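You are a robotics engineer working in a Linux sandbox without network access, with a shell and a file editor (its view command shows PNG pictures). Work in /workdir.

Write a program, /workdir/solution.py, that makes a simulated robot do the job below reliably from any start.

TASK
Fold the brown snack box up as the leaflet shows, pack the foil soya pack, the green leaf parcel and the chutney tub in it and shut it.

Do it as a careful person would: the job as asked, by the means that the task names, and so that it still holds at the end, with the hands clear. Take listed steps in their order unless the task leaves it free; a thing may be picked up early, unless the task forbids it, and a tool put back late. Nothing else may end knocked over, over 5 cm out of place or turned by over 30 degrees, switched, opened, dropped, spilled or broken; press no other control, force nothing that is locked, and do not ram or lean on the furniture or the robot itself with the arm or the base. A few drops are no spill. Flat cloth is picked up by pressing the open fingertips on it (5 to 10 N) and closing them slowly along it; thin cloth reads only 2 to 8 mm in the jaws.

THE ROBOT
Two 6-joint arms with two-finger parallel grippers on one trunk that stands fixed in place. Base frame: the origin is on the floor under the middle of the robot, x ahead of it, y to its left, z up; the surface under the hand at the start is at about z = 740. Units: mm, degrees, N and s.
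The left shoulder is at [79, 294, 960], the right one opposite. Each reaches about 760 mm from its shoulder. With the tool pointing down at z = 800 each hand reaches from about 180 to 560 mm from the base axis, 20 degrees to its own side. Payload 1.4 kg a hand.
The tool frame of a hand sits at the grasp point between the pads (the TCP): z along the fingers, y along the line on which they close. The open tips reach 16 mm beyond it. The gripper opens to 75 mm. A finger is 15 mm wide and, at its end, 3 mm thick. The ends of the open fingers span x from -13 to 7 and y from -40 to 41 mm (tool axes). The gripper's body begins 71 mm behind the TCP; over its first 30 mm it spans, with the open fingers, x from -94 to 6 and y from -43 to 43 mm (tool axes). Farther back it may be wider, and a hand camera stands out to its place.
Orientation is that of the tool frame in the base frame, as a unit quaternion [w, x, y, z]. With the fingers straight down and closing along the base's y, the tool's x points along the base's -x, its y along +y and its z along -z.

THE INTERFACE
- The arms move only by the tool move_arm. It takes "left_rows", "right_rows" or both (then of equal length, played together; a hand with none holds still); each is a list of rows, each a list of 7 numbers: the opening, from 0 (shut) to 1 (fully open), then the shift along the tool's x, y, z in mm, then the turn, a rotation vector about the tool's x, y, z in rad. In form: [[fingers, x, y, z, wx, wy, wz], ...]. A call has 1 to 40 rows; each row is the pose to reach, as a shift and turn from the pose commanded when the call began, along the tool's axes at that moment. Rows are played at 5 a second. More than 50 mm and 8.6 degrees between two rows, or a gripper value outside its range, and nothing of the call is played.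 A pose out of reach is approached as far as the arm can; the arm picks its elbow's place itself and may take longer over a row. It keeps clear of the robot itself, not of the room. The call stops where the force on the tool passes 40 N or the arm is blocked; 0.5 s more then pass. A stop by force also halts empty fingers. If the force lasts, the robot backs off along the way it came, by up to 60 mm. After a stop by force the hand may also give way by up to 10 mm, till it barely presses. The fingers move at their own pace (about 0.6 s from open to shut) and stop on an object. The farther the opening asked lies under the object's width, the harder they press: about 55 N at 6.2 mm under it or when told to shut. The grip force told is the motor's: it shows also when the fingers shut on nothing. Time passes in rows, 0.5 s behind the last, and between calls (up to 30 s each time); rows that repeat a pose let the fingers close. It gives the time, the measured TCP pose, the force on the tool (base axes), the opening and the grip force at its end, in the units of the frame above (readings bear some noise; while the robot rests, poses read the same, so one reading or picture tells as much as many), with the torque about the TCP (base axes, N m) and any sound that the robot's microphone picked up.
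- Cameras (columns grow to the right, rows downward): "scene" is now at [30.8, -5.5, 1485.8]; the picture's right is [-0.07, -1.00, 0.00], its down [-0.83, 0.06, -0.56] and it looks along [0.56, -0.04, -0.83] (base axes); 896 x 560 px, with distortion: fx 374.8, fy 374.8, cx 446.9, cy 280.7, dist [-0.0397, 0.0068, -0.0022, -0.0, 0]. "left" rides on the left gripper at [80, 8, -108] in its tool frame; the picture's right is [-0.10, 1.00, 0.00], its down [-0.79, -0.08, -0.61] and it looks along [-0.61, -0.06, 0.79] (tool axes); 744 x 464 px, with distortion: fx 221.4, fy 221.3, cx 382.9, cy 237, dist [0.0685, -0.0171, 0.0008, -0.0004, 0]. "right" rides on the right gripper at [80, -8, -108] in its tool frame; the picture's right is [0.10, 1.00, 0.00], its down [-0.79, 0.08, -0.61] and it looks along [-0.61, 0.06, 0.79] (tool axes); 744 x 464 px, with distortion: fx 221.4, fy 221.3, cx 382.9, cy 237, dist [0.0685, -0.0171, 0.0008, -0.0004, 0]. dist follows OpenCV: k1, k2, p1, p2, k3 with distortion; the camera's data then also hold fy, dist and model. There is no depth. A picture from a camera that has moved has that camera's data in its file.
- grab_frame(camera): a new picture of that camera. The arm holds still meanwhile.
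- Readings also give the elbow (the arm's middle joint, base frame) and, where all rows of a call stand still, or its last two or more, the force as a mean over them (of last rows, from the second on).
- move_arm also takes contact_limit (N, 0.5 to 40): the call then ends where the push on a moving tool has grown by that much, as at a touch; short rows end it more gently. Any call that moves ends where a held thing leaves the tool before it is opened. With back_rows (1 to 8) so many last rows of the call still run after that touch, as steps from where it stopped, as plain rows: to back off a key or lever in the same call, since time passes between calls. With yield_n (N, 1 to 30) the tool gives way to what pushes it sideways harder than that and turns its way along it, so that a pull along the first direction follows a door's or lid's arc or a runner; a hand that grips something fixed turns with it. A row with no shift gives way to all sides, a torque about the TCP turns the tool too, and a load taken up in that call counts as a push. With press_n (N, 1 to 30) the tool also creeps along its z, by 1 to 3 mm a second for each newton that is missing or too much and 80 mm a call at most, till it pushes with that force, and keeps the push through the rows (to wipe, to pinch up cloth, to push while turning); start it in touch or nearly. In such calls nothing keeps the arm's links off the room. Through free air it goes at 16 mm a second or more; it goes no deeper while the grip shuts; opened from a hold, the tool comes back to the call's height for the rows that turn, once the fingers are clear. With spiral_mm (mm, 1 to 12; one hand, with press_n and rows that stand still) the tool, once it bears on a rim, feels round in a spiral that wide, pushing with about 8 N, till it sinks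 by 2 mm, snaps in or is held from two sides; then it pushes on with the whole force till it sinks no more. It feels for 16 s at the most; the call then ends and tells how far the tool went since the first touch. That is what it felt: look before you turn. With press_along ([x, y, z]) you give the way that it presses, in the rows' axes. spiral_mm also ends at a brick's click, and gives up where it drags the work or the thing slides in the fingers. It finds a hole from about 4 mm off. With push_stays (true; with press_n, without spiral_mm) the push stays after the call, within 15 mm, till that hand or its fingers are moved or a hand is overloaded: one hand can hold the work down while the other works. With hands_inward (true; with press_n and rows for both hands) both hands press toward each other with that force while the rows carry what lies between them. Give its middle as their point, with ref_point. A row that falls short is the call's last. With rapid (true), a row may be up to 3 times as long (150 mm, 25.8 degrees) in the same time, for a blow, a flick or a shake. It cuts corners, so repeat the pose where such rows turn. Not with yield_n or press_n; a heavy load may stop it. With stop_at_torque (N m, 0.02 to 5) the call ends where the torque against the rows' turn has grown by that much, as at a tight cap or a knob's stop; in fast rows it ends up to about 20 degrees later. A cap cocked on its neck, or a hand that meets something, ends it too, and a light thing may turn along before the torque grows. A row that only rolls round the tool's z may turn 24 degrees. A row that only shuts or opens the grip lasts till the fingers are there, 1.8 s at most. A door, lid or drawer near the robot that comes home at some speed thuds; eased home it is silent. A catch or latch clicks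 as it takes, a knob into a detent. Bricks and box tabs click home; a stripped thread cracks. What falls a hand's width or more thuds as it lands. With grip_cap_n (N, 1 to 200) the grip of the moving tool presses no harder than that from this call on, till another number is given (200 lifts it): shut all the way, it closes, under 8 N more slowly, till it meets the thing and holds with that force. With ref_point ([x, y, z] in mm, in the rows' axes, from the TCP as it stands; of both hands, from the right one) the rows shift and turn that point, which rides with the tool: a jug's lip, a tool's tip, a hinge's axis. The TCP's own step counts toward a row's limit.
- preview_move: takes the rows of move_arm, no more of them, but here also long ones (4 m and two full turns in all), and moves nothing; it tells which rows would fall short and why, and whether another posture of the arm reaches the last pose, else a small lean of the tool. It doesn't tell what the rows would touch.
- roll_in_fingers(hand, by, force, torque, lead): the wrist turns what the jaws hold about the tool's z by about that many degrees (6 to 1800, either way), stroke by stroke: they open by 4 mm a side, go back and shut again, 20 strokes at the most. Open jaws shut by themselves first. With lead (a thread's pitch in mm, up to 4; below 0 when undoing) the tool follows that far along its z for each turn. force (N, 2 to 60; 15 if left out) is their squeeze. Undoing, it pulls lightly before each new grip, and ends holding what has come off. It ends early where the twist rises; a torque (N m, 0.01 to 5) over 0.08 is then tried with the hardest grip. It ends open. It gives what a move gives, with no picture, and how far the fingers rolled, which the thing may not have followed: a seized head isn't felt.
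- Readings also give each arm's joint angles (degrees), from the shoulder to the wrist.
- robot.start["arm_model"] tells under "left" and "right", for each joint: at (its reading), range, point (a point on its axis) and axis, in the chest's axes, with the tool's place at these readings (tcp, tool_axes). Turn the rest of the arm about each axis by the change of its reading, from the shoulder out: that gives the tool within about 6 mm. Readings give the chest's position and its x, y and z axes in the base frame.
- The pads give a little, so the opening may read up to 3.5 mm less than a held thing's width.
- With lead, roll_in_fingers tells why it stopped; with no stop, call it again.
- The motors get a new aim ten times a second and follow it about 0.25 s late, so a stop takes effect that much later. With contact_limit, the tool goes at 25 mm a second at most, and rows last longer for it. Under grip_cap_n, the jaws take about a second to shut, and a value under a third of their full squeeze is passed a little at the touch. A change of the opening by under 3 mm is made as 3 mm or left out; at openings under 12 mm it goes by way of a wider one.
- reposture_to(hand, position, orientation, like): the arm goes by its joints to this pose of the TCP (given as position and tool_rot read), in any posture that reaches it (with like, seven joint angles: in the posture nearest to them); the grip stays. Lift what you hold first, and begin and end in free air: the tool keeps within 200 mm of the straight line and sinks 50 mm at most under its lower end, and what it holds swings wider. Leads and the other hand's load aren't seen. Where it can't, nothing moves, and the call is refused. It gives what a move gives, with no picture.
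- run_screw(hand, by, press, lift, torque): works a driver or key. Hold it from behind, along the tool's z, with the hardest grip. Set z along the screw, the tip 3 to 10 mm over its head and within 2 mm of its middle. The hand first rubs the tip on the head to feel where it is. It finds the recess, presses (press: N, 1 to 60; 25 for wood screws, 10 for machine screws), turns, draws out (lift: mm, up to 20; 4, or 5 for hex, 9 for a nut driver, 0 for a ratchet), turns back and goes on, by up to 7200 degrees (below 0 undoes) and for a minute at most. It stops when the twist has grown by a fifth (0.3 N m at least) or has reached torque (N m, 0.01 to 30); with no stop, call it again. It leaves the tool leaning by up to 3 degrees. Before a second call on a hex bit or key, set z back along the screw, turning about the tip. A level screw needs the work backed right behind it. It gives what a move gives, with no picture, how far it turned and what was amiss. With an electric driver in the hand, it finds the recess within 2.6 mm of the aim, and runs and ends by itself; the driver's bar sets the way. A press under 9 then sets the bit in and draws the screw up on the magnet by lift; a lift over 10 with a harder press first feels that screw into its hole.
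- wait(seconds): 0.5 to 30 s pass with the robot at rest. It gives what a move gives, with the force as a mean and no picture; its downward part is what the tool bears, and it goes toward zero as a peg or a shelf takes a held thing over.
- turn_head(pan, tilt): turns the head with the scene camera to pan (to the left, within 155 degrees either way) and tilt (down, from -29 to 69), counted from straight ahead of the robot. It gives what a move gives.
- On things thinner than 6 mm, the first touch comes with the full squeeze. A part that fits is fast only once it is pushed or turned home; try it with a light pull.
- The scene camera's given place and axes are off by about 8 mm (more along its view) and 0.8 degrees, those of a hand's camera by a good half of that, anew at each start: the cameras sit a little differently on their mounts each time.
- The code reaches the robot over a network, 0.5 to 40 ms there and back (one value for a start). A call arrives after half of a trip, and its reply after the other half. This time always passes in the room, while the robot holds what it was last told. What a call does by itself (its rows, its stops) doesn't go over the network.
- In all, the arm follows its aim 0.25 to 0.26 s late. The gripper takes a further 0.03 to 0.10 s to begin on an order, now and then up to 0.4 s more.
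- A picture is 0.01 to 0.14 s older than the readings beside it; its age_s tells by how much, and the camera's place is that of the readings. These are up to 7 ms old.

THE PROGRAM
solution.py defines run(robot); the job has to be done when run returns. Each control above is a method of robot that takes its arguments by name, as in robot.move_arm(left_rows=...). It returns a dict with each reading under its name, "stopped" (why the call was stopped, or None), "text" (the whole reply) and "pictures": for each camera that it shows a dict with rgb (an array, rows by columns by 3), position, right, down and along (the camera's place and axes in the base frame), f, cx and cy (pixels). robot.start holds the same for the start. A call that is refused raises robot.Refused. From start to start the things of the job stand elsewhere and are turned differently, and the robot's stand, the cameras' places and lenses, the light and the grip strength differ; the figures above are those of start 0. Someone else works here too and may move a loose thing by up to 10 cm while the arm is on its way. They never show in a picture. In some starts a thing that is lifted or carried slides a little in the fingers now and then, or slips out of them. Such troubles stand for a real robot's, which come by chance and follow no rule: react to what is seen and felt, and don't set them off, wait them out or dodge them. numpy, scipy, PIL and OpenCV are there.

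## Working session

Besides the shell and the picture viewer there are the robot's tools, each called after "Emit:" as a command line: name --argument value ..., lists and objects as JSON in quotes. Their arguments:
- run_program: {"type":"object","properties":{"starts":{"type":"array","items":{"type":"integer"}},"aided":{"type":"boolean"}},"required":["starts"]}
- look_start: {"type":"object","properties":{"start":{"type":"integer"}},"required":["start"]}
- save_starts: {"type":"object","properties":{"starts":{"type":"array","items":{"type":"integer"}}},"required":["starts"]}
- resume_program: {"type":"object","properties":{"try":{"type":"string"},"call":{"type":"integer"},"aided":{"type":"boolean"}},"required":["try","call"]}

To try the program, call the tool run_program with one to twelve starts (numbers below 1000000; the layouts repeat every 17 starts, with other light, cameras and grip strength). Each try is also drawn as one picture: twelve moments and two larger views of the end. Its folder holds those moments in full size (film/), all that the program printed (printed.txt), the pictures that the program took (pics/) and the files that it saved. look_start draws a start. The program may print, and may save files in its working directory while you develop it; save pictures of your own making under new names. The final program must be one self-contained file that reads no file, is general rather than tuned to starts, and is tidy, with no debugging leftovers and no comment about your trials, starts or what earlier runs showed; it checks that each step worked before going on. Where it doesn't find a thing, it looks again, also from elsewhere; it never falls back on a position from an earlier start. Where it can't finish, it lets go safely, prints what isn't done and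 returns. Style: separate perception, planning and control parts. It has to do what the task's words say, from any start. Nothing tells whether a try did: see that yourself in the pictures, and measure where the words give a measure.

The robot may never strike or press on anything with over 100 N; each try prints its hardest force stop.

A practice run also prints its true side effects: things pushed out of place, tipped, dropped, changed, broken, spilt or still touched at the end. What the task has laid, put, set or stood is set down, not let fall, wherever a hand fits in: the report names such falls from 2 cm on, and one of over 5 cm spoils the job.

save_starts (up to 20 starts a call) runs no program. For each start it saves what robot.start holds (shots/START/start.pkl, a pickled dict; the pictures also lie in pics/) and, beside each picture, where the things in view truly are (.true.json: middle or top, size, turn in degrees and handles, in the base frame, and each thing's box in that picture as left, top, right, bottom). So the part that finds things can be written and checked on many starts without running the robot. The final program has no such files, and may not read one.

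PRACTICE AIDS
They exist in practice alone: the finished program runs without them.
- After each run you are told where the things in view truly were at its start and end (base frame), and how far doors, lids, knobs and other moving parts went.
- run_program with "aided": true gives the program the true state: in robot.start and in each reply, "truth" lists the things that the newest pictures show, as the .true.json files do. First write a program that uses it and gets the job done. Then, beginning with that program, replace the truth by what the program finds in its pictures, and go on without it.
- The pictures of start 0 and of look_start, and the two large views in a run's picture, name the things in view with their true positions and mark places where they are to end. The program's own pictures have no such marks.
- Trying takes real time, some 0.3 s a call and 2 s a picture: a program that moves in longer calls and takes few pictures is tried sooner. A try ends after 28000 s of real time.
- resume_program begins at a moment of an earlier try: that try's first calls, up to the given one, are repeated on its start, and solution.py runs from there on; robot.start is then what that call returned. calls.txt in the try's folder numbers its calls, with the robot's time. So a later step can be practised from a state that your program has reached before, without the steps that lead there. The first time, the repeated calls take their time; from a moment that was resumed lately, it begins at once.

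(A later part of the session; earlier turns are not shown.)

```bash
cd /workdir; cat src/c_planning.py
```

```text
# ======================================================================================
# Planning: aims, free space, and the search for a way to carry out a manoeuvre
# ======================================================================================

FINGERS_DOWN = np.diag([-1.0, 1.0, -1.0])
TIP = np.array([0.0, 0.0, TIP_LENGTH])


def attitude(yaw, lean=0.0, toward=0.0):
    """Fingers down, turned by yaw, with the wrist leaning toward a compass direction.

    At yaw 0 the jaws close along y, the camera is on the -x side and the gripper's body on +x.
    """
    return rotation([-sin(toward), cos(toward), 0], lean) @ rotation(Z, yaw) @ FINGERS_DOWN


class Aim:
    """Where a point of the tool is to be, how the tool stands, its opening and what it exerts there.

    With `shut` the jaws squeeze what fills that opening. `box` is the box as it should be by then.
    With `touching` the fingers may be on the table, on flat card and on the panels and things named.
    """

    def __init__(self, place, R, opening=0.0, force=(0, 0, 0), point=TIP, moment=(0, 0, 0), shut=False, box=None,
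                 touching=None):
        self.place, self.R, self.opening = np.asarray(place, float), R, opening
        self.force, self.point, self.moment = np.array([force, point, moment], float)
        self.shut, self.box, self.touching = shut, box, touching

    @property
    def tool(self):
        return Pose(self.place - self.R @ self.point, self.R)

    def but(self, **changes):
        return Aim(**{**vars(self), **changes})

    def about(self, point):
        """The same pose, given by another point of the tool."""
        return self.but(place=self.tool(point), point=point)

    def shifted(self, shift, **changes):
        return self.but(place=self.place + shift, **changes)

    def relaxed(self, **changes):
        return self.but(force=(0, 0, 0), moment=(0, 0, 0), **changes)

    def opened(self, opening, **changes):
        return self.relaxed(opening=opening, shut=False, **changes)

    def backed(self, distance):
        return self.relaxed().shifted(-distance * self.R[:, 2])

    def lifted(self, height):
        return self.relaxed().shifted(height * Z)

    def landing(self):
        """The aims that set the tool down gently and then put this aim's load on."""
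        return [self.lifted(height) for height in (8, 4, 1.5, 0)] + [self]

    def within(self, frame):
        """This aim, given in a frame, as seen from outside that frame."""
        return self.but(place=frame(self.place), R=frame.R @ self.R, force=frame.R @ self.force,
                        moment=frame.R @ self.moment)

    def toward(self, other, share):
        turn, start = Pose(R=self.R).step_to(Pose(R=other.R))[3:], self.tool(other.point)
        return other.but(place=start + share * (other.place - start), R=self.R @ rotation(turn, share),
                         force=self.force + share * (other.force - self.force),
                         moment=self.moment + share * (other.moment - self.moment))


# Parked, the hands are out of the head's view of the table and their cameras look at it from the sides.
PARKING = {hand: Aim((270, 435 * SIDE[hand], 950), attitude(0, 31, 120 * SIDE[hand]), JAW_SPAN) for hand in HANDS}


def stacked(aims, field):
    return np.array([getattr(aim, field) for aim in aims], float)


def tool_poses(aims):
    return Pose([aim.tool.p for aim in aims], stacked(aims, "R"))


def ball_row(start, end, count):
    return np.linspace(start, end, count, axis=-2)


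FINGER_BALLS = np.vstack([ball_row([0, 1, 12, 4], [0, 2, -4, 5], 3), ball_row([-1, 4, -14, 7], [-9, 17, -58, 16], 4),
                          ball_row([-11, 2, 3, 3], [-19, 3, -8, 4], 2), [[-42, 16, -58, 15]],
                          ball_row([-27, 4, -20, 6], [-75, 12, -60, 14], 4)])
BODY_BALLS = np.vstack([[[x, y, -86, 19] for x in (-12, -44, -76) for y in (-26, 0, 26)],
                        ball_row([-44, 0, -120, 34], [-44, 0, -180, 34], 3),
                        ball_row([0, 0, -125, 10], [70, 0, -120, 10], 4), [[88, 0, -118, 27]]])
HAND_BALLS = np.vstack([FINGER_BALLS, FINGER_BALLS * [1, -1, 1, 1], BODY_BALLS])
RADII = np.r_[HAND_BALLS[:, 3], np.linspace(42, 36, 3), np.linspace(76, 42, 6), np.linspace(48, 68, 5)]
IS_FINGER = np.arange(len(RADII)) < 2 * len(FINGER_BALLS)
BELOW_ELBOW = np.arange(len(RADII)) < len(RADII) - 5
JAW_TRAVEL = (np.sign(HAND_BALLS[:, 1]) * IS_FINGER[:len(HAND_BALLS)] / 2)[:, None] * Y


def arm_balls(hand, tools, openings):
    """For a stack of tool poses, the centres of balls that cover fingers, gripper, camera and arm."""
    local = HAND_BALLS[:, :3] + openings[:, None, None] * JAW_TRAVEL
    _, points, axes = arm_chain(hand, arm_joints(hand, tools)[0])
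    _, shoulder, elbow, knuckle, wrist, _ = points.swapaxes(0, 1)
    hump = elbow + 30 * unit(np.cross(knuckle - elbow, axes[:, 1]))
    motor = knuckle + 0.84 * (wrist - knuckle) + 68 * unit(np.cross(wrist - knuckle, axes[:, 1]))
    return np.hstack([local @ tools.R.swapaxes(1, 2) + tools.p[:, None], ball_row(knuckle, motor, 3),
                      ball_row(hump, knuckle, 6), ball_row(shoulder, elbow, 5)])


def gaps_between(first, second):
    """The least distances between two stacks of arms."""
    squares = dot(first, first) + dot(second, second).swapaxes(1, 2) - 2 * first @ second.swapaxes(1, 2)
    return np.min(np.sqrt(np.abs(squares)) - RADII - RADII[:, None], axis=(1, 2))


class Room:
    """What the arms and the box have to keep clear of. Gaps are in mm beyond a safe distance."""

    STAND = Block(Pose((-50, 0, 449)), (400, 1400, 898))

    def __init__(self, calibrations):
        self.calibrations = calibrations
        self.table = self.box = None
        self.things = {}

    def gaps(self, hand, aims, other_aims):
        """By kind of obstacle, the gap at each of a hand's aims while the other hand is at its own."""
        tools, openings, other = tool_poses(aims), stacked(aims, "opening"), OTHER[hand]
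        q, margin = self.calibrations[hand].unbent_joints(tools)
        strain = load_strain(hand, q, *(stacked(aims, field) for field in ("point", "force", "moment")))
        commands = arm_chain(hand, q + 1.1 * strain)[0]
        balls, commanded = arm_balls(hand, tools, openings), arm_balls(hand, commands, openings)
        at_work = np.array([aim.touching is not None for aim in aims])[:, None] & IS_FINGER
        on_table_top = (stacked(aims, "force")[:, 2] < 0) & (stacked(aims, "place")[:, 2] < TABLE_Z + 2 * CARD)

        def least(name, distances):
            spared = np.array([name in (aim.touching or ()) for aim in aims])[:, None]
            return np.where(at_work, np.where(spared, np.inf, 3 * (distances - RADII) + 8), distances - RADII).min(1)

        gaps = {"reach": np.minimum(2 * (margin - 4), 3 * arm_joints(hand, commands)[1]),
                "stand": (self.STAND.distances([balls, commanded]) - RADII)[..., BELOW_ELBOW].min((0, 2)) - 16,
                "table": np.where(at_work, np.inf, balls[..., 2] - RADII - TABLE_Z - CARD).min(1),
                "table's edge": np.where(on_table_top, -self.table.distances(stacked(aims, "place")) - 10, np.inf),
                "other arm": gaps_between(
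                    commanded, arm_balls(other, tool_poses(other_aims), stacked(other_aims, "opening"))) - 20}
        gaps.update({name: least(name, thing.distances(balls)) for name, thing in self.things.items()})
        boxes = np.array([aim.box or self.box for aim in aims])
        distances = np.full((len(PANELS), *at_work.shape), np.inf)
        for box in set(boxes):
            found = box.distances(balls[boxes == box].reshape(-1, 3)).reshape(len(PANELS), -1, len(RADII))
            distances[:, boxes == box] = np.where(box.raised[:, None, None], found, np.inf)
        return {**gaps, **{name: least(name, found) for name, found in zip(PANELS, distances)}}

    def clearances(self, hand, aims, other_aim):
        return np.min(list(self.gaps(hand, aims, [other_aim]).values()), 0)

    def box_gaps(self, boxes):
        """The gaps of the box itself. Where it is too near to something already, it may stay as near."""
        boxes = [self.box, *boxes]
        rims = np.array([COARSE_RIM.of(box)[0] for box in boxes])
        gaps = {name: thing.distances(rims).min(1) - 4 for name, thing in {**self.things, "stand": self.STAND}.items()}
        gaps["table's edge"] = 15 - self.table.distances([box.corners("base") for box in boxes]).max(1)
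        return {"box and " + name: np.where(gap > gap[0] - 1, np.inf, gap - min(gap[0], 0)) for name, gap in gaps.items()}


def plan_swing(hand, start, end):
    """A path on which all joints turn evenly, lifted where it would sag below a straight line."""
    first, last = arm_joints(hand, start.tool)[0], arm_joints(hand, end.tool)[0]
    count = 2 + int(np.max(np.abs(last - first) / [5, 5, 6, 8, 8, 8]))
    shares = np.arange(1, count) / count
    tools = arm_chain(hand, first + shares[:, None] * (last - first))[0]
    tools.p[:, 2] = np.maximum(tools.p[:, 2], (1 - shares) * start.tool.p[2] + shares * end.tool.p[2])
    return [end.relaxed(place=p + R @ TIP, R=R, point=TIP) for p, R in zip(tools.p, tools.R)] + [end]


def plan_transit(room, hand, start, end, other_aim):
    """A free path between two aims: direct, or by way of poses that are higher up or farther out."""
    def clearance(aims):
        return room.clearances(hand, [aim.relaxed(touching=None, box=end.box) for aim in aims], other_aim).min()

    needed = min(clearance([start, end]), 15) - 8
    direct = plan_swing(hand, start, end)
    generator, best = np.random.default_rng(0), (clearance(direct), direct)
    for attempt in range(1, 200):
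        if best[0] >= needed:
            break
        spread = min(1.0, 0.3 + attempt / 30)
        ways = [direct[len(direct) // 2]] if attempt % 2 else [start.relaxed(opening=end.opening), end]
        ways = [way.shifted(spread * generator.uniform([-60, -90, 0], [110, 90, 130]),
                            R=rotation(Y, -spread * generator.uniform(0, 30)) @ way.R) for way in ways]
        path = [aim for a, b in zip([start] + ways, ways + [end]) for aim in plan_swing(hand, a, b)]
        best = max(best, (clearance(path), path), key=lambda option: option[0])
    if best[0] < min(needed, 0) - 6:
        raise Failed(f"there is no free way for the {hand} hand")
    return best[1]


def plan_views(room, hand, count):
    """Varied poses from which a hand's camera sees much of the flat blank's outline."""
    outline, middle = room.box.pose(outline_samples(12.0)[0]), room.box.pose([0, -40, 0])
    generator, views = np.random.default_rng(0), []
    for _ in range(4000):
        place = generator.uniform([250, -330, 810], [580, 330, 900])
        aim = Aim(place, attitude(*generator.uniform([-170, 0, 0], [170, 50, 360])), JAW_SPAN)
        sight = unit(aim.tool.inverse()(outline) - [80, 0, -108])
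        seen = (sight @ [-0.61, 0, 0.79] > 0.62) & (sight @ [0.79, 0, 0.61] > -0.1) & (sight[:, 0] < 0.08)
        if seen.mean() > 0.5 and np.linalg.norm(place - middle) < 340 + max(0, -SIDE[hand] * middle[1] - 150):
            views.append(aim)
    joints, margins = arm_joints(hand, tool_poses(views))
    usable = np.flatnonzero((margins > 12) & (room.clearances(hand, views, PARKING[OTHER[hand]]) > 25))
    chosen, weighted = list(usable[:1]), joints * [3, 1, 1, 1, 1.5, 0.5]
    while len(chosen) < min(count, len(usable)):
        chosen.append(usable[np.linalg.norm(weighted[usable, None] - weighted[chosen], axis=2).min(1).argmax()])
    return [views[index] for index in sorted(chosen, key=lambda index: -joints[index, 5])]


class Rehearsal:
    """Stands in for the arms while a manoeuvre is thought through, and notes where they would go."""

    def __init__(self):
        self.aims, self.visits, self.needs = dict(PARKING), {hand: [] for hand in HANDS}, {}

    def move(self, routes, **_):
        for leg in zip(*routes.values()):
            self.aims.update(zip(routes, leg))
            for hand in routes:
                self.visits[hand].append((self.aims[hand], self.aims[OTHER[hand]]))

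    def go(self, hand, *aims, **_):
        self.move({hand: aims})

    def unloaded(self, hand):
        return self.aims[hand].relaxed()

    def locate(self, _, item):
        return item

    def need(self, **gaps):
        self.needs.update(gaps)

    def ignore(self, *_, **__):
        """What does not lead a hand anywhere plays no part in a rehearsal."""

    reach = grasp = go
    settle = wait = confirm = clicked = ignore

    def least_gaps(self, room):
        found = [room.gaps(hand, *zip(*visits)) for hand, visits in self.visits.items() if visits]
        found.append(room.box_gaps({aim.box or room.box for visits in self.visits.values() for aim, _ in visits}))
        least = {}
        for name, gap in [entry for gaps in [*found, self.needs] for entry in gaps.items()]:
            least[name] = min(least.get(name, np.inf), np.min(gap))
        return least


class Near:
    """A setting that may stray from its best value, within a range and at a cost for each unit."""

    def __init__(self, best, low, high, cost):
        self.best, self.low, self.high, self.cost = best, low, high, cost

    def varied(self, value, change):
        return float(np.clip(round(value + change * (self.high - self.low)), self.low, self.high))


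class Plan:
    """A manoeuvre with all its settings, rated by their cost and by the room that it leaves."""

    AMPLE_GAP = 12.0

    def __init__(self, room, manoeuvre, settings, cost):
        self.manoeuvre, self.settings, self.box = manoeuvre, settings, room.box
        if "box_x" in settings:
            self.box = room.box.moved(on_table(settings["box_x"], settings["box_y"], settings["box_yaw"]))
        rehearsal = Rehearsal()
        self.outcome = self.run(rehearsal) or self.box
        self.gaps = rehearsal.least_gaps(room)
        self.clearance = min(self.gaps.values())
        self.penalty = cost + sum(0.6 * max(0, self.AMPLE_GAP - gap) + 4 * max(0, -gap) for gap in self.gaps.values())

    def run(self, arms):
        """Gives the box as the manoeuvre should leave it, or None if that is as before."""
        settings = {name: value for name, value in self.settings.items() if not name.startswith("box_")}
        return self.manoeuvre(arms, self.box, **settings)

    def __lt__(self, other):
        return self.penalty < other.penalty


def station(x, y, yaw):
    """Options that leave it to the search where the box is to stand."""
    return {"box_x": Near(x, 300, 470, 0.03), "box_y": Near(y, -150, 70, 0.03), "box_yaw": Near(yaw, -45, 45, 0.08)}


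def find_plan(room, manoeuvre, /, **options):
    """Search a manoeuvre's settings: each is a fixed value, a tuple of alternatives or a `Near`."""
    options = {**(manoeuvre.__kwdefaults__ or {}), **options}
    ranges = {name: option for name, option in options.items() if isinstance(option, Near)}
    choices = {name: option if isinstance(option, tuple) else [getattr(option, "best", option)]
               for name, option in options.items()}
    generator = np.random.default_rng(0)

    def rated(settings):
        return Plan(room, manoeuvre, settings, sum(n.cost * abs(settings[name] - n.best) for name, n in ranges.items()))

    def improved(plan, rounds, spread):
        for _ in range(rounds):
            names = generator.permutation(list(ranges))[:generator.integers(1, 5)]
            changes = {name: ranges[name].varied(plan.settings[name], spread * generator.normal()) for name in names}
            plan = min(plan, rated({**plan.settings, **changes}))
        return plan

    plans = [rated(dict(zip(choices, values))) for values in product(*choices.values())]
    for count, effort, spread in ((8, 2, 0.4), (3, 6, 0.25), (1, 12, 0.12), (1, 6, 0.04)):
        if min(plans).penalty > 2:
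            plans = [improved(plan, effort * len(ranges), spread) for plan in sorted(plans)[:count]]
    return min(plans)
```

```bash
cd /workdir; cat src/d_manoeuvres.py
```

```text
# ======================================================================================
# Planning: the manoeuvres
#
# Each takes the arms (or a rehearsal), the box as it stands and the settings found by the search.
# Creases spring back by nearly half, so each is bent far past its place and held there for a while.
# ======================================================================================

EITHER_WAY = (90, -90)
PINCHED_CARD, PINCHED_WALL = 2.5, 9.0
ROLLED = {"front wall": 90, "wall top": 82, "inner wall": 98}
DOUBLE_WALL = (*FRONT_STRIP, "left front ear", "right front ear")
WORK_ZONE = Block(on_table(375, -140, 0), (410, 690, 1000))
SLOTS = {TUB: (7, -54, 0), SOYA: (-36, 12, 79), LEAF: (43, 12, 101)}  # u, v and turn in the box


class Grip:
    """A way for a hand to stand across a crease: jaws closing across it, wrist tilted along it."""

    def __init__(self, name, yaw, tilt, along, touching=None):
        self.name, self.yaw, self.tilt, self.along = name, yaw, tilt, along
        self.touching = touching or carried_by([name])
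        self.R = rotation(X, tilt) @ attitude(yaw)

    def aim(self, box, place, angle, opening, force=(0, 0, 0), point=TIP, moment=0.0):
        """An aim in the crease's frame (outward, up), with the jaws' faces parallel to a panel at `angle`."""
        return Aim((place[0], 0, place[1]), rotation(Y, 90 - angle) @ self.R, opening, force, point, -moment * Y,
                   box=box, touching=self.touching).within(box.crease(self.name, self.along))

    def tip(self, offset=0.0):
        """The lowest corner of the fingers' ends, `offset` toward the finger on the box's inside."""
        return np.array([6.0 * np.clip(self.tilt * self.yaw / 450, -1, 1), np.sign(self.yaw) * offset, TIP_LENGTH])

    def face(self, box, name):
        """Maps points of the flat blank on a panel into the crease's frame."""
        return box.crease(self.name, self.along).inverse() @ box.placement(name)

    def pinch(self, box, angle, radius, press=0.0, moment=0.0):
        place = (radius * cos(angle), CARD / 2 + radius * sin(angle))
        aim = self.aim(box.folded({self.name: angle}), place, angle, PINCHED_CARD, moment=moment)
        return aim.but(force=-press * Z, shut=True)


def handle(box, along, tilt=0, height=14):
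    """The aim that holds the box by its finished front wall."""
    return Grip("front wall", -90, tilt, along, DOUBLE_WALL).aim(box, (-3.5, height), 90, PINCHED_WALL).but(shut=True)


def approach(arms, hand, aim):
    arms.reach(hand, aim)
    arms.settle(hand)
    arms.confirm(hand)


def take_hold(arms, box, hand, aim, opening, distance=50):
    ready = aim.opened(opening, box=box)
    approach(arms, hand, ready.backed(distance))
    arms.go(hand, ready, step=12)
    arms.settle(hand, tolerance=2.5)
    arms.grasp(hand, aim.relaxed(), cap=45)


def release(arms, hand, aim, opening=30, distance=55):
    free = aim.opened(opening)
    arms.go(hand, free, hold=2)
    arms.go(hand, free.backed(distance), step=14)


def steady(arms, box, hand, spot, press, lean, swing, roll):
    """Hold the box down with the fingertips on flat card, `spot` along its middle line."""
    heading = SIDE[hand] * (90 + swing)
    aim = Aim(box.pose((0, spot, CARD)), attitude(heading + roll, lean, heading), 14, -press * Z, box=box, touching=())
    aim = aim.but(point=TIP - np.clip(aim.R[2] * 12, -1, 1) * [6, aim.opening / 2 + 2, 0])
    approach(arms, hand, aim.lifted(70))
    arms.go(hand, *aim.landing(), step=16)
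    return aim


def lift_off(arms, hand, box):
    aim = arms.unloaded(hand).but(box=box)
    arms.go(hand, aim, aim.lifted(70), step=14)


def slide(arms, box, *, goal, wall, hand=HANDS, yaw=EITHER_WAY, tilt=Near(0, -45, 45, 0.1),
          along=Near(0, -50, 50, 0.04), angle=Near(85, 60, 100, 0.1), percent=Near(100, 30, 100, 0.8)):
    """Take the box by a raised wall and slide it toward a pose."""
    way = box.pose.step_to(goal) * percent / 100
    stages = [box.moved(box.pose.nudged(share * way)) for share in np.linspace(0, 1, 6)]
    if wall == "front wall":
        route = [handle(stage, 0.6 * along, tilt, height=28) for stage in stages]
    else:
        route = [Grip(wall, yaw, tilt, along).pinch(stage, angle, 26) for stage in stages]
    take_hold(arms, box, hand, route[0], 40 + max(0, min(angle - box.angles[wall], 30)))
    arms.go(hand, *route[1:], step=12, turn=3)
    arms.settle(hand, along=[X, Y], tolerance=3)
    release(arms, hand, arms.unloaded(hand), 40)
    return stages[-1]


def pry(arms, box, *, name, hand=HANDS, yaw=EITHER_WAY, tilt=Near(0, -25, 25, 0.3), along=Near(0, -35, 35, 0.1),
        lean=Near(45, 24, 45, 1.0)):
    """Lift a side by its edge: one fingertip holds the base down and the other pad carries the edge."""
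    grip, rest, length = Grip(name, yaw, tilt, along), max(box.angles[name], 0), PANELS[name].length
    inset = min(68 - length * cos(rest), 30)

    def straddling(width):
        return grip.aim(box, (width / 2 + 1.5 - inset, CARD / 2), 87.5, width, -28 * Z, grip.tip())

    def rise(angle):
        return min(0.9, sin(rest) + inset / length * sin(angle))

    def leaning(angle):
        width = inset * cos(angle) + length * np.sqrt(1 - rise(angle)**2) - 3
        return grip.aim(box, (-inset, CARD), 90 + angle, width, -29 * Z, grip.tip(width / 2 + 1.5)).but(shut=True)

    approach(arms, hand, straddling(JAW_SPAN).backed(length * sin(rest) + 22))
    arms.go(hand, *straddling(JAW_SPAN).landing(), step=14)
    arms.go(hand, straddling(inset - 1.5 + length * cos(rest)).but(shut=True), hold=3,
            grip_cap_n=16 if rest < 8 else 12)
    arms.go(hand, *map(leaning, np.linspace(0, lean, 5)[1:]), turn=4, step=8)
    here = arms.unloaded(hand)
    eased = here.about(grip.tip(here.opening / 2 + 1.5)).but(force=-7 * Z)
    free = eased.opened(JAW_SPAN, point=grip.tip(JAW_SPAN / 2 + 1.5))
    arms.go(hand, eased, free.lifted(4), free.backed(40).lifted(15), step=14)
    return box.folded({name: 90 - acos(rise(lean))})


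def crease_over(arms, box, *, name, hand=HANDS, yaw=EITHER_WAY, tilt=Near(0, -25, 25, 0.3),
                along=Near(0, -35, 35, 0.1), lean=Near(40, 30, 45, 0.3)):
    """Bend a raised side far inward: one fingertip stands on the base and the other finger closes toward it."""
    grip = Grip(name, yaw, tilt, along)

    def stroke(angle, opening, push=0):
        return grip.aim(box, (-46, CARD), 90 + angle, opening, (-push, 0, -27), grip.tip(opening / 2 + 1.5))

    approach(arms, hand, stroke(0, JAW_SPAN).backed(68))
    arms.go(hand, *stroke(0, JAW_SPAN).landing(), step=14, grip_cap_n=25)
    arms.go(hand, *[stroke(share * lean, JAW_SPAN - 22 * share, 3 * share) for share in np.linspace(0, 1, 8)[1:]],
            *[stroke(lean, opening, min(5, opening / 6)) for opening in (46, 39, 32, 25, 18, 12, 7)])
    arms.wait(18)
    arms.go(hand, stroke(lean, 7).but(force=-12 * Z), *[stroke(lean, opening).lifted(5) for opening in (20, 35, 50, 65)],
            stroke(10, JAW_SPAN).backed(8), stroke(10, JAW_SPAN).backed(70))
    return box.folded({name: 89})


def fold_ear(arms, box, *, name, spot, yaw=EITHER_WAY, tilt=Near(90, 60, 105, 0.15), lead=Near(0, 0, 25, 0.2),
             peak=Near(162, 140, 162, 1.5), lean=Near(25, 5, 45, 0.1), swing=Near(20, -30, 55, 0.03),
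             roll=(180, 90, -90)):
    """Pinch an ear from above and turn it far inward, while the other hand holds the box down."""
    hand = "left" if "front" in name else "right"
    down, rest = -np.sign(box.crease(name).R[2, 1]), box.angles[name]
    grip, start = Grip(name, yaw, down * tilt, -8 * down), rest + lead
    steady(arms, box, OTHER[hand], spot, 12, lean, swing, roll)
    take_hold(arms, box, hand, grip.pinch(box, start, 40), min(JAW_SPAN, 40 + 120 * sin(lead)))
    arms.go(hand, *[grip.pinch(box, start + share * (peak - start), 40, 3, 0.1 * share)
                    for share in np.linspace(0, 1, 8)[1:]])
    arms.wait(15)
    route = [grip.pinch(box, 90 + share * (peak - 90), 40, 3 * share, 0.1 * share) for share in (0.66, 0.33, 0)]
    arms.go(hand, *route)
    release(arms, hand, route[-1])
    lift_off(arms, OTHER[hand], route[-1].box)
    return route[-1].box


def roll_front_wall(arms, box, *, tilt=Near(-15, -30, 5, 0.3), along=Near(25, 0, 40, 0.15), side_yaw=EITHER_WAY,
                    side_tilt=Near(15, -30, 45, 0.1), side_along=Near(-35, -55, 30, 0.05), turn=Near(83, 72, 90, 0.5),
                    lean=Near(25, 5, 45, 0.1), swing=Near(20, -30, 55, 0.03), roll=(180, 90, -90)):
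    """Raise the front wall, roll its inner half over the ears and press its tabs into the base."""
    grip, side = Grip("front wall", -90, tilt, along, DOUBLE_WALL), Grip("left side", side_yaw, side_tilt, side_along)
    wall, curl = box.angles["front wall"], box.angles["wall top"] + box.angles["inner wall"]
    rolled, holding = box.folded(ROLLED), side.pinch(box, 90, 24, 20, 0.1)

    def pushing(angles, radius, angle, opening, push, pull=0):
        stage = box.folded(dict(zip(FRONT_STRIP, angles)))
        face = grip.face(stage, "inner wall")
        return grip.aim(stage, face((0, INNER_V + radius, 0))[::2], angle, opening, face.R @ [0, pull, push],
                        grip.tip(opening / 2 + 2))

    def shoving(angle, lean, radius, push):
        place = radius * np.array([cos(angle), sin(angle)])
        return grip.aim(box.folded({"front wall": angle}), place, lean, 45, -push * X, grip.tip(-22.5))

    def against(holding, route, **options):
        braced = [holding.but(force=holding.force - 0.6 * aim.force * [1, 1, 0], box=aim.box) for aim in route]
        arms.move({"left": route, "right": braced}, **options)

    lying = box.corners("inner wall")[:, 2].max() < TABLE_Z + 25
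    if curl > 70 and not lying:
        route = [shoving(wall - 25, 45, 42, 0), shoving((wall + 90) / 2, 42, 42, 2), shoving(90, 42, 42, 4),
                 shoving(90, 65, 42, 4), shoving(90, 88, 38, 3)]
    else:
        route = [pushing((90 * share, 10, 8), max(28, 40 - 24 * share), 45 + 35 * share, 0, 3)
                 for share in np.linspace(0, 1, 8)[1:]]
        route = [grip.aim(box, (121, 2), 48, 0, point=grip.tip(-3)), grip.aim(box, (97, 2), 48, 0, point=grip.tip(-3)),
                 *route, pushing((90, 35, 15), 28, 85, 20, 7, 1), pushing((90, 60, 15), 28, 85, 35, 7, 1),
                 pushing((88, 88, 15), 30, 85, 70, 7, 1), pushing((88, 90, 45), 32, 88, 70, 9, 3)]
    approach(arms, "left", route[0].lifted(40))
    arms.go("left", route[0], step=12)
    arms.settle("left")
    take_hold(arms, box, "right", holding, 34)
    if lying:  # tip the box, so that a finger fits under the wall
        arms.go("right", side.pinch(box, 82, 24).lifted(32), step=10)
    arms.go("left", route[1], step=8)
    arms.move({"left": [route[2]], "right": [holding.relaxed()]}, step=8)
    against(holding, route[2:], step=10)
    for opening, reach, height, press in ((45, 28, 30, 6), (30, 22, 26, 6), (18, 13, 24, 6), (0, 5, 24, 8)):
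        against(holding, [grip.aim(rolled, (-reach, height), 90, opening, -press * Z, grip.tip(opening / 2))],
                hold=2, grip_cap_n=40)

    def locking(tilt, turn, opening, height, push, press=0, along=10):
        """The inner fingertip pushes the inner wall's foot outward; the other finger bears on the wall's top."""
        R = rotation(X, -tilt) @ attitude(-90 - turn)
        inner, outer = np.array([[6, -opening / 2, TIP_LENGTH], [0, opening / 2, TIP_LENGTH]])
        return Aim((-8.5, along, height), R, opening, push * X - press * Z, inner,
                   np.cross(R @ (outer - inner), -press * Z) / 1000, box=rolled,
                   touching=DOUBLE_WALL).within(box.crease("front wall"))

    arms.go("left", grip.aim(rolled, (-5, 24), 90, 30, point=grip.tip()), hold=3)
    release(arms, "right", arms.unloaded("right"))
    holding = steady(arms, rolled, "right", -50, 28, lean, swing, roll)
    against(holding, [locking(25, 0, 30, 22, 4, along=20), locking(30, 0, 60, 28, 6), locking(32, 30, 75, 29, 8),
                      locking(32, 60, 75, 30, 9), locking(32, turn, 70, 30, 10), locking(30, turn, 62, 30, 10),
                      locking(30, turn, 62, 26, 10, 2)], step=10)
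    for push, press in ((11, 8), (11, 14), (11, 20), (9, 24), (5, 27)):
        arms.go("left", locking(30, turn, 62, 26, push, press), hold=3)
        if arms.clicked(2):
            break
    off = locking(30, turn, 62, 36, 0).shifted(-18 * box.pose.R[:, 1])
    against(holding, [locking(30, turn, 62, 30, 4), off, off.lifted(50)], step=12)
    lift_off(arms, "right", rolled)
    return rolled


def raise_back_wall(arms, box, *, yaw=EITHER_WAY, tilt=Near(0, -20, 20, 0.2), along=Near(0, -35, 35, 0.08),
                    handle_along=Near(-10, -30, 20, 0.05)):
    """Tip the box by its front wall, pass a finger under the lid and sweep the back wall upright."""
    grip, holding = Grip("back wall", yaw, tilt, along), handle(box, handle_along)
    sweep = [grip.aim(box.folded({"back wall": max(0, angle - 12), "lid": min(angle, 15)}),
                      (radius * cos(angle), 6 + radius * sin(angle)), lean, 0, point=grip.tip(-3))
             for radius, angle, lean in ((290, 0, 45), (240, 0, 45), (240, 15, 45), (235, 30, 45), (230, 45, 45),
                                         (215, 60, 50), (200, 75, 55), (190, 90, 62), (185, 101, 66))]
    take_hold(arms, box, "left", holding, 40, 60)
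    approach(arms, "right", sweep[0].lifted(40))
    arms.go("right", sweep[0], step=12)
    crease = box.crease("front wall")
    arms.go("left", holding.within(turn_about(crease.p, crease.R[:, 1], 7)).lifted(3), turn=2, hold=2)
    arms.go("right", sweep[1], step=12)
    arms.move({"left": [holding.but(force=-4 * Z)], "right": [sweep[2]]}, step=14)
    arms.go("right", *sweep[3:], step=14)
    arms.wait(3)
    sprung = box.folded({"back wall": 28, "lid": 2})
    arms.go("right", *sweep[-2:2:-1], sweep[2].backed(30).but(box=sprung), sweep[2].backed(80).but(box=sprung), step=14)
    release(arms, "left", arms.unloaded("left"), 40, 60)
    return sprung


def fold_lid_panel(arms, box, *, name, tilt, along, lead, swing, turn, peak, seconds, yaw=EITHER_WAY,
                   radius=Near(33, 26, 35, 0.2), handle_along=Near(-20, -30, 20, 0.03)):
    """Pinch a wing or the flap and turn it inward. To keep it in reach, the lid swings and the box turns along."""
    grip, rest = Grip(name, yaw, tilt, along, (name, "lid")), box.angles[name]
    pliant = box.folded({"flap": box.angles["flap"] - 15 * (name != "flap")})

    def stage(share, lift):
        turned = pliant.moved(box.pose @ Pose(R=rotation(Z, share * turn)))
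        raised = turned.folded({"back wall": box.angles["back wall"] + lift * swing})
        return grip.pinch(raised, rest + lead + share * (peak - rest - lead), radius, moment=0.2 * lift)

    def follow(route):
        arms.move({"right": route, "left": [handle(aim.box, handle_along).but(force=-4 * Z) for aim in route]})

    sprung = stage(max(0, (0.56 * peak - rest - lead) / max(peak - rest - lead, 1)), 0)
    take_hold(arms, box, "left", handle(box, handle_along), 40, 60)
    arms.go("left", handle(box, handle_along).but(force=-4 * Z))
    take_hold(arms, pliant, "right", stage(0, 0), 44, 38)
    follow([stage(share, share) for share in (0.25, 0.5, 0.75, 1)])
    arms.wait(seconds)
    follow([stage(0.75, 0.75), sprung])
    release(arms, "right", sprung, 30, 42)
    release(arms, "left", arms.unloaded("left"), 40, 60)
    return box.moved(sprung.box.pose).folded({name: 0.56 * peak})


def shut_lid(arms, box, *, tilt=Near(10, -10, 25, 0.2), along=Near(-15, -40, 10, 0.1), fork_tilt=Near(10, -15, 20, 0.2),
             fork_along=Near(12, -10, 30, 0.15), stop_angle=Near(52, 46, 62, 0.3), stop_tilt=Near(0, -20, 20, 0.1)):
    """The right hand sweeps the lid over; the left takes it by lid and flap and tucks the flap in.

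    Meanwhile the other hand's fingertips stand on the table and keep the box from sliding away.
    """
    sweeper = Grip("back wall", 90, tilt, along)
    fork = Grip("back wall", 90, fork_tilt, fork_along, (*LID_PARTS, *DOUBLE_WALL))
    front = Grip("front wall", -90, stop_tilt, -along, DOUBLE_WALL)
    wall, lid, flap = (box.angles[name] for name in ("back wall", "lid", "flap"))
    ahead, behind = (box.moved(box.pose @ Pose(shift * Y)) for shift in (4, 0))  # pushed against each stop

    def sweeping(wall, lid, distance, angle, push=0.0):
        stage = box.folded({"back wall": wall, "lid": lid})
        face = sweeper.face(stage, "lid")
        return sweeper.aim(stage, face((0, LID_V - distance, -2))[::2], angle, 0, face.R @ (push * Z), sweeper.tip())

    def tucking(at, gape, flap, push=0.0, press=1.0, depth=33):
        stage = at.folded({"back wall": 90, "lid": 90 - gape, "flap": flap})
        on_lid = fork.face(stage, "lid")((0, FLAP_V + 26, 0))[::2]
        span = on_lid - fork.face(stage, "flap")((0, FLAP_V - depth, 0))[::2]
        opening = np.hypot(*span)
        return fork.aim(stage, on_lid, 90 + atan2(span[1], span[0]), opening, (push, 0, -press), fork.tip(-opening / 2))

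    stages = ((50, 3, 150, 45), (75, 7, 148, 50, 0.5), (90, 14, 142, 55, 0.8), (90, 30, 130, 60, 0.8),
              (90, 45, 110, 60, 1), (90, 56, 92, 60, 1.2))
    sweep = [sweeping(*stage) for stage in stages if sum(stage[:2]) > wall + lid + 5] + [sweeping(90, 64, 85, 60, 1.5)]
    if wall + lid < 60:
        entry = [sweeper.aim(box, (radius, 25), 45, 0, point=sweeper.tip()) for radius in (245, 195)]
    else:
        entry = [sweeping(wall - 25, lid, 152, 50).but(box=box)]
    stop = front.aim(box, (8, 0), stop_angle, 0, -14 * Z, front.tip())
    approach(arms, "left", stop.backed(60))
    arms.go("left", *stop.landing(), step=14)
    approach(arms, "right", entry[0])
    arms.go("right", *entry, sweeping(wall, lid, 152, 45), *sweep, step=12)
    arms.go("left", stop.relaxed(), stop.backed(70))
    ready = tucking(ahead, 29, flap - 10, press=0, depth=42)
    arms.reach("left", ready.backed(40))
    arms.settle("left")
    arms.go("left", ready, tucking(ahead, 22, flap - 5, depth=38), step=10)
    held = ahead.folded({"back wall": 90, "lid": 68})
    stop = sweeper.aim(held, (7, 0), 55, 0, -14 * Z, sweeper.tip())
    arms.go("right", sweep[-1].backed(25), *[sweeper.aim(held, place, 55, 0, point=sweeper.tip())
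                                             for place in ((40, 80), (19, 20))], *stop.landing(), step=14)
    for stage in ((21, 78, 1), (20, 92, 2.5), (18, 108, 4), (13, 106, 4, 3), (9, 100, 3, 4, 22), (5, 95, 1, 4, 11)):
        arms.go("left", tucking(ahead, *stage), step=8, hold=1, grip_cap_n=20)
    shut = behind.folded({"back wall": 90, "lid": 91, "flap": 88})
    arms.go("left", fork.aim(shut, (-139, 55), 90, 24, -8 * Z, fork.tip(-12)), step=8, hold=3)
    lift_off(arms, "left", shut)
    arms.go("right", stop.relaxed(box=shut), stop.backed(70).but(box=shut))
    return shut


def item_grip(box, item, yaw, lean, opening):
    return Aim((0, 0, 7), attitude(yaw, lean, yaw), opening, box=box, touching=(item.name,)).within(item.foot)


def pick_up(arms, box, *, item, hand, yaw, lean):
    """Take a thing gently across its width, centred on it by the hand's camera."""
    opening = min(JAW_SPAN, item.width + 24)
    approach(arms, hand, item_grip(box, item, yaw, lean, opening).lifted(36))
    aim = item_grip(box, arms.locate(hand, item), yaw, lean, opening)
    arms.go(hand, aim.lifted(24), aim, step=10)
    arms.settle(hand)
    arms.grasp(hand, aim.but(opening=item.width, shut=True), cap=5)


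def put_down(arms, box, hand, goal, yaw, lean):
    """Carry what the hand holds, no higher than need be, and set it down."""
    height = 64 if box.raised.any() else 30
    free = item_grip(box, goal, yaw, lean, goal.width + 7)
    start, end = arms.unloaded(hand).lifted(height + 3), free.but(shut=True)
    arms.go(hand, start, step=12, carrying=True)
    arms.go(hand, *plan_swing(hand, start, end.lifted(height)), carrying=True)
    arms.settle(hand)
    arms.go(hand, end.lifted(1.5), step=8, carrying=True)
    arms.go(hand, free, hold=3)
    arms.go(hand, free.lifted(height + 10), step=12)


def set_aside(arms, box, *, room, item, x, y, turn, hand=HANDS, flip=(0, 180), spin=Near(0, -90, 90, 0),
              lean=Near(0, -48, 48, 0.15)):
    """Move a thing to where it is out of the way and in easy reach of the left hand."""
    goal, yaw = Item(item.name, on_table(x, y, turn)), flip + spin * (item.name == TUB)
    others = [thing.distances(goal.outline).min() for name, thing in room.things.items() if name != item.name]
    arms.need(edge=-room.table.distances(goal.outline).max() - 8, zone=WORK_ZONE.distances(goal.outline).min() + 6,
              spacing=min(others + [box.distances(goal.outline).min()]) - 10,
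              nearness=490 - np.hypot(*(goal.foot.p - arm_root("left"))[:2]))
    pick_up(arms, box, item=item, hand=hand, yaw=yaw, lean=lean)
    put_down(arms, box, hand, goal, yaw, lean)


def rake(arms, box, *, room, item, hand=HANDS, roll=(0, 90, -90), lean=Near(25, 0, 60, 0.25),
         swing=Near(0, -40, 40, 0.02), veer=Near(0, -80, 80, 0.15), aside=Near(0, -35, 35, 0.2),
         stroke=Near(70, 30, 70, 0.15)):
    """Draw a thing that lies too far away to be grasped toward the left hand's side."""
    way = rotation(Z, veer) @ unit(([380, 300, 0] - item.foot.p) * [1, 1, 0])
    along = item.foot.R[:, 0]
    line = item.pose.p + aside * (item.name != TUB) * along - np.arange(0, 100, 2)[:, None] * way
    behind = line[np.argmax(item.distances(line) > 12)] * [1, 1, 0] + (TABLE_Z + 7) * Z
    heading = atan2(*(arm_root(hand) - behind)[1::-1]) + swing
    start = Aim(behind, attitude(heading + 180 + roll, lean, heading), 24 * (roll == 0), box=box, touching=(item.name,))
    track = np.vstack([item.outline + share * (stroke - 8) * way for share in (0.5, 1)])
    for name, thing in {**room.things, "box": box}.items():
        if name != item.name:
            now = thing.distances(item.outline).min()
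            arms.need(**{"raked to " + name: thing.distances(track).min() - min(now - 8, 8)})
    approach(arms, hand, start.lifted(36))
    arms.go(hand, start, start.shifted(stroke * way), start.shifted((stroke - 10) * way).lifted(6), step=7)
    arms.go(hand, start.shifted((stroke - 10) * way).lifted(50))


def pack(arms, box, *, item, flip=(0, 180), end=(0, 180), spin=Near(0, -90, 90, 0), turn=Near(0, -90, 90, 0),
         lean=Near(0, -32, 32, 0.25)):
    u, v, yaw = SLOTS[item.name]
    is_round = item.name == TUB
    goal = Item(item.name, box.pose @ Pose((u, v, CARD), rotation(Z, yaw + end + turn * is_round)))
    pick_up(arms, box, item=item, hand="left", yaw=flip + spin * is_round, lean=lean)
    put_down(arms, box, "left", goal, flip + spin * is_round, lean)
```

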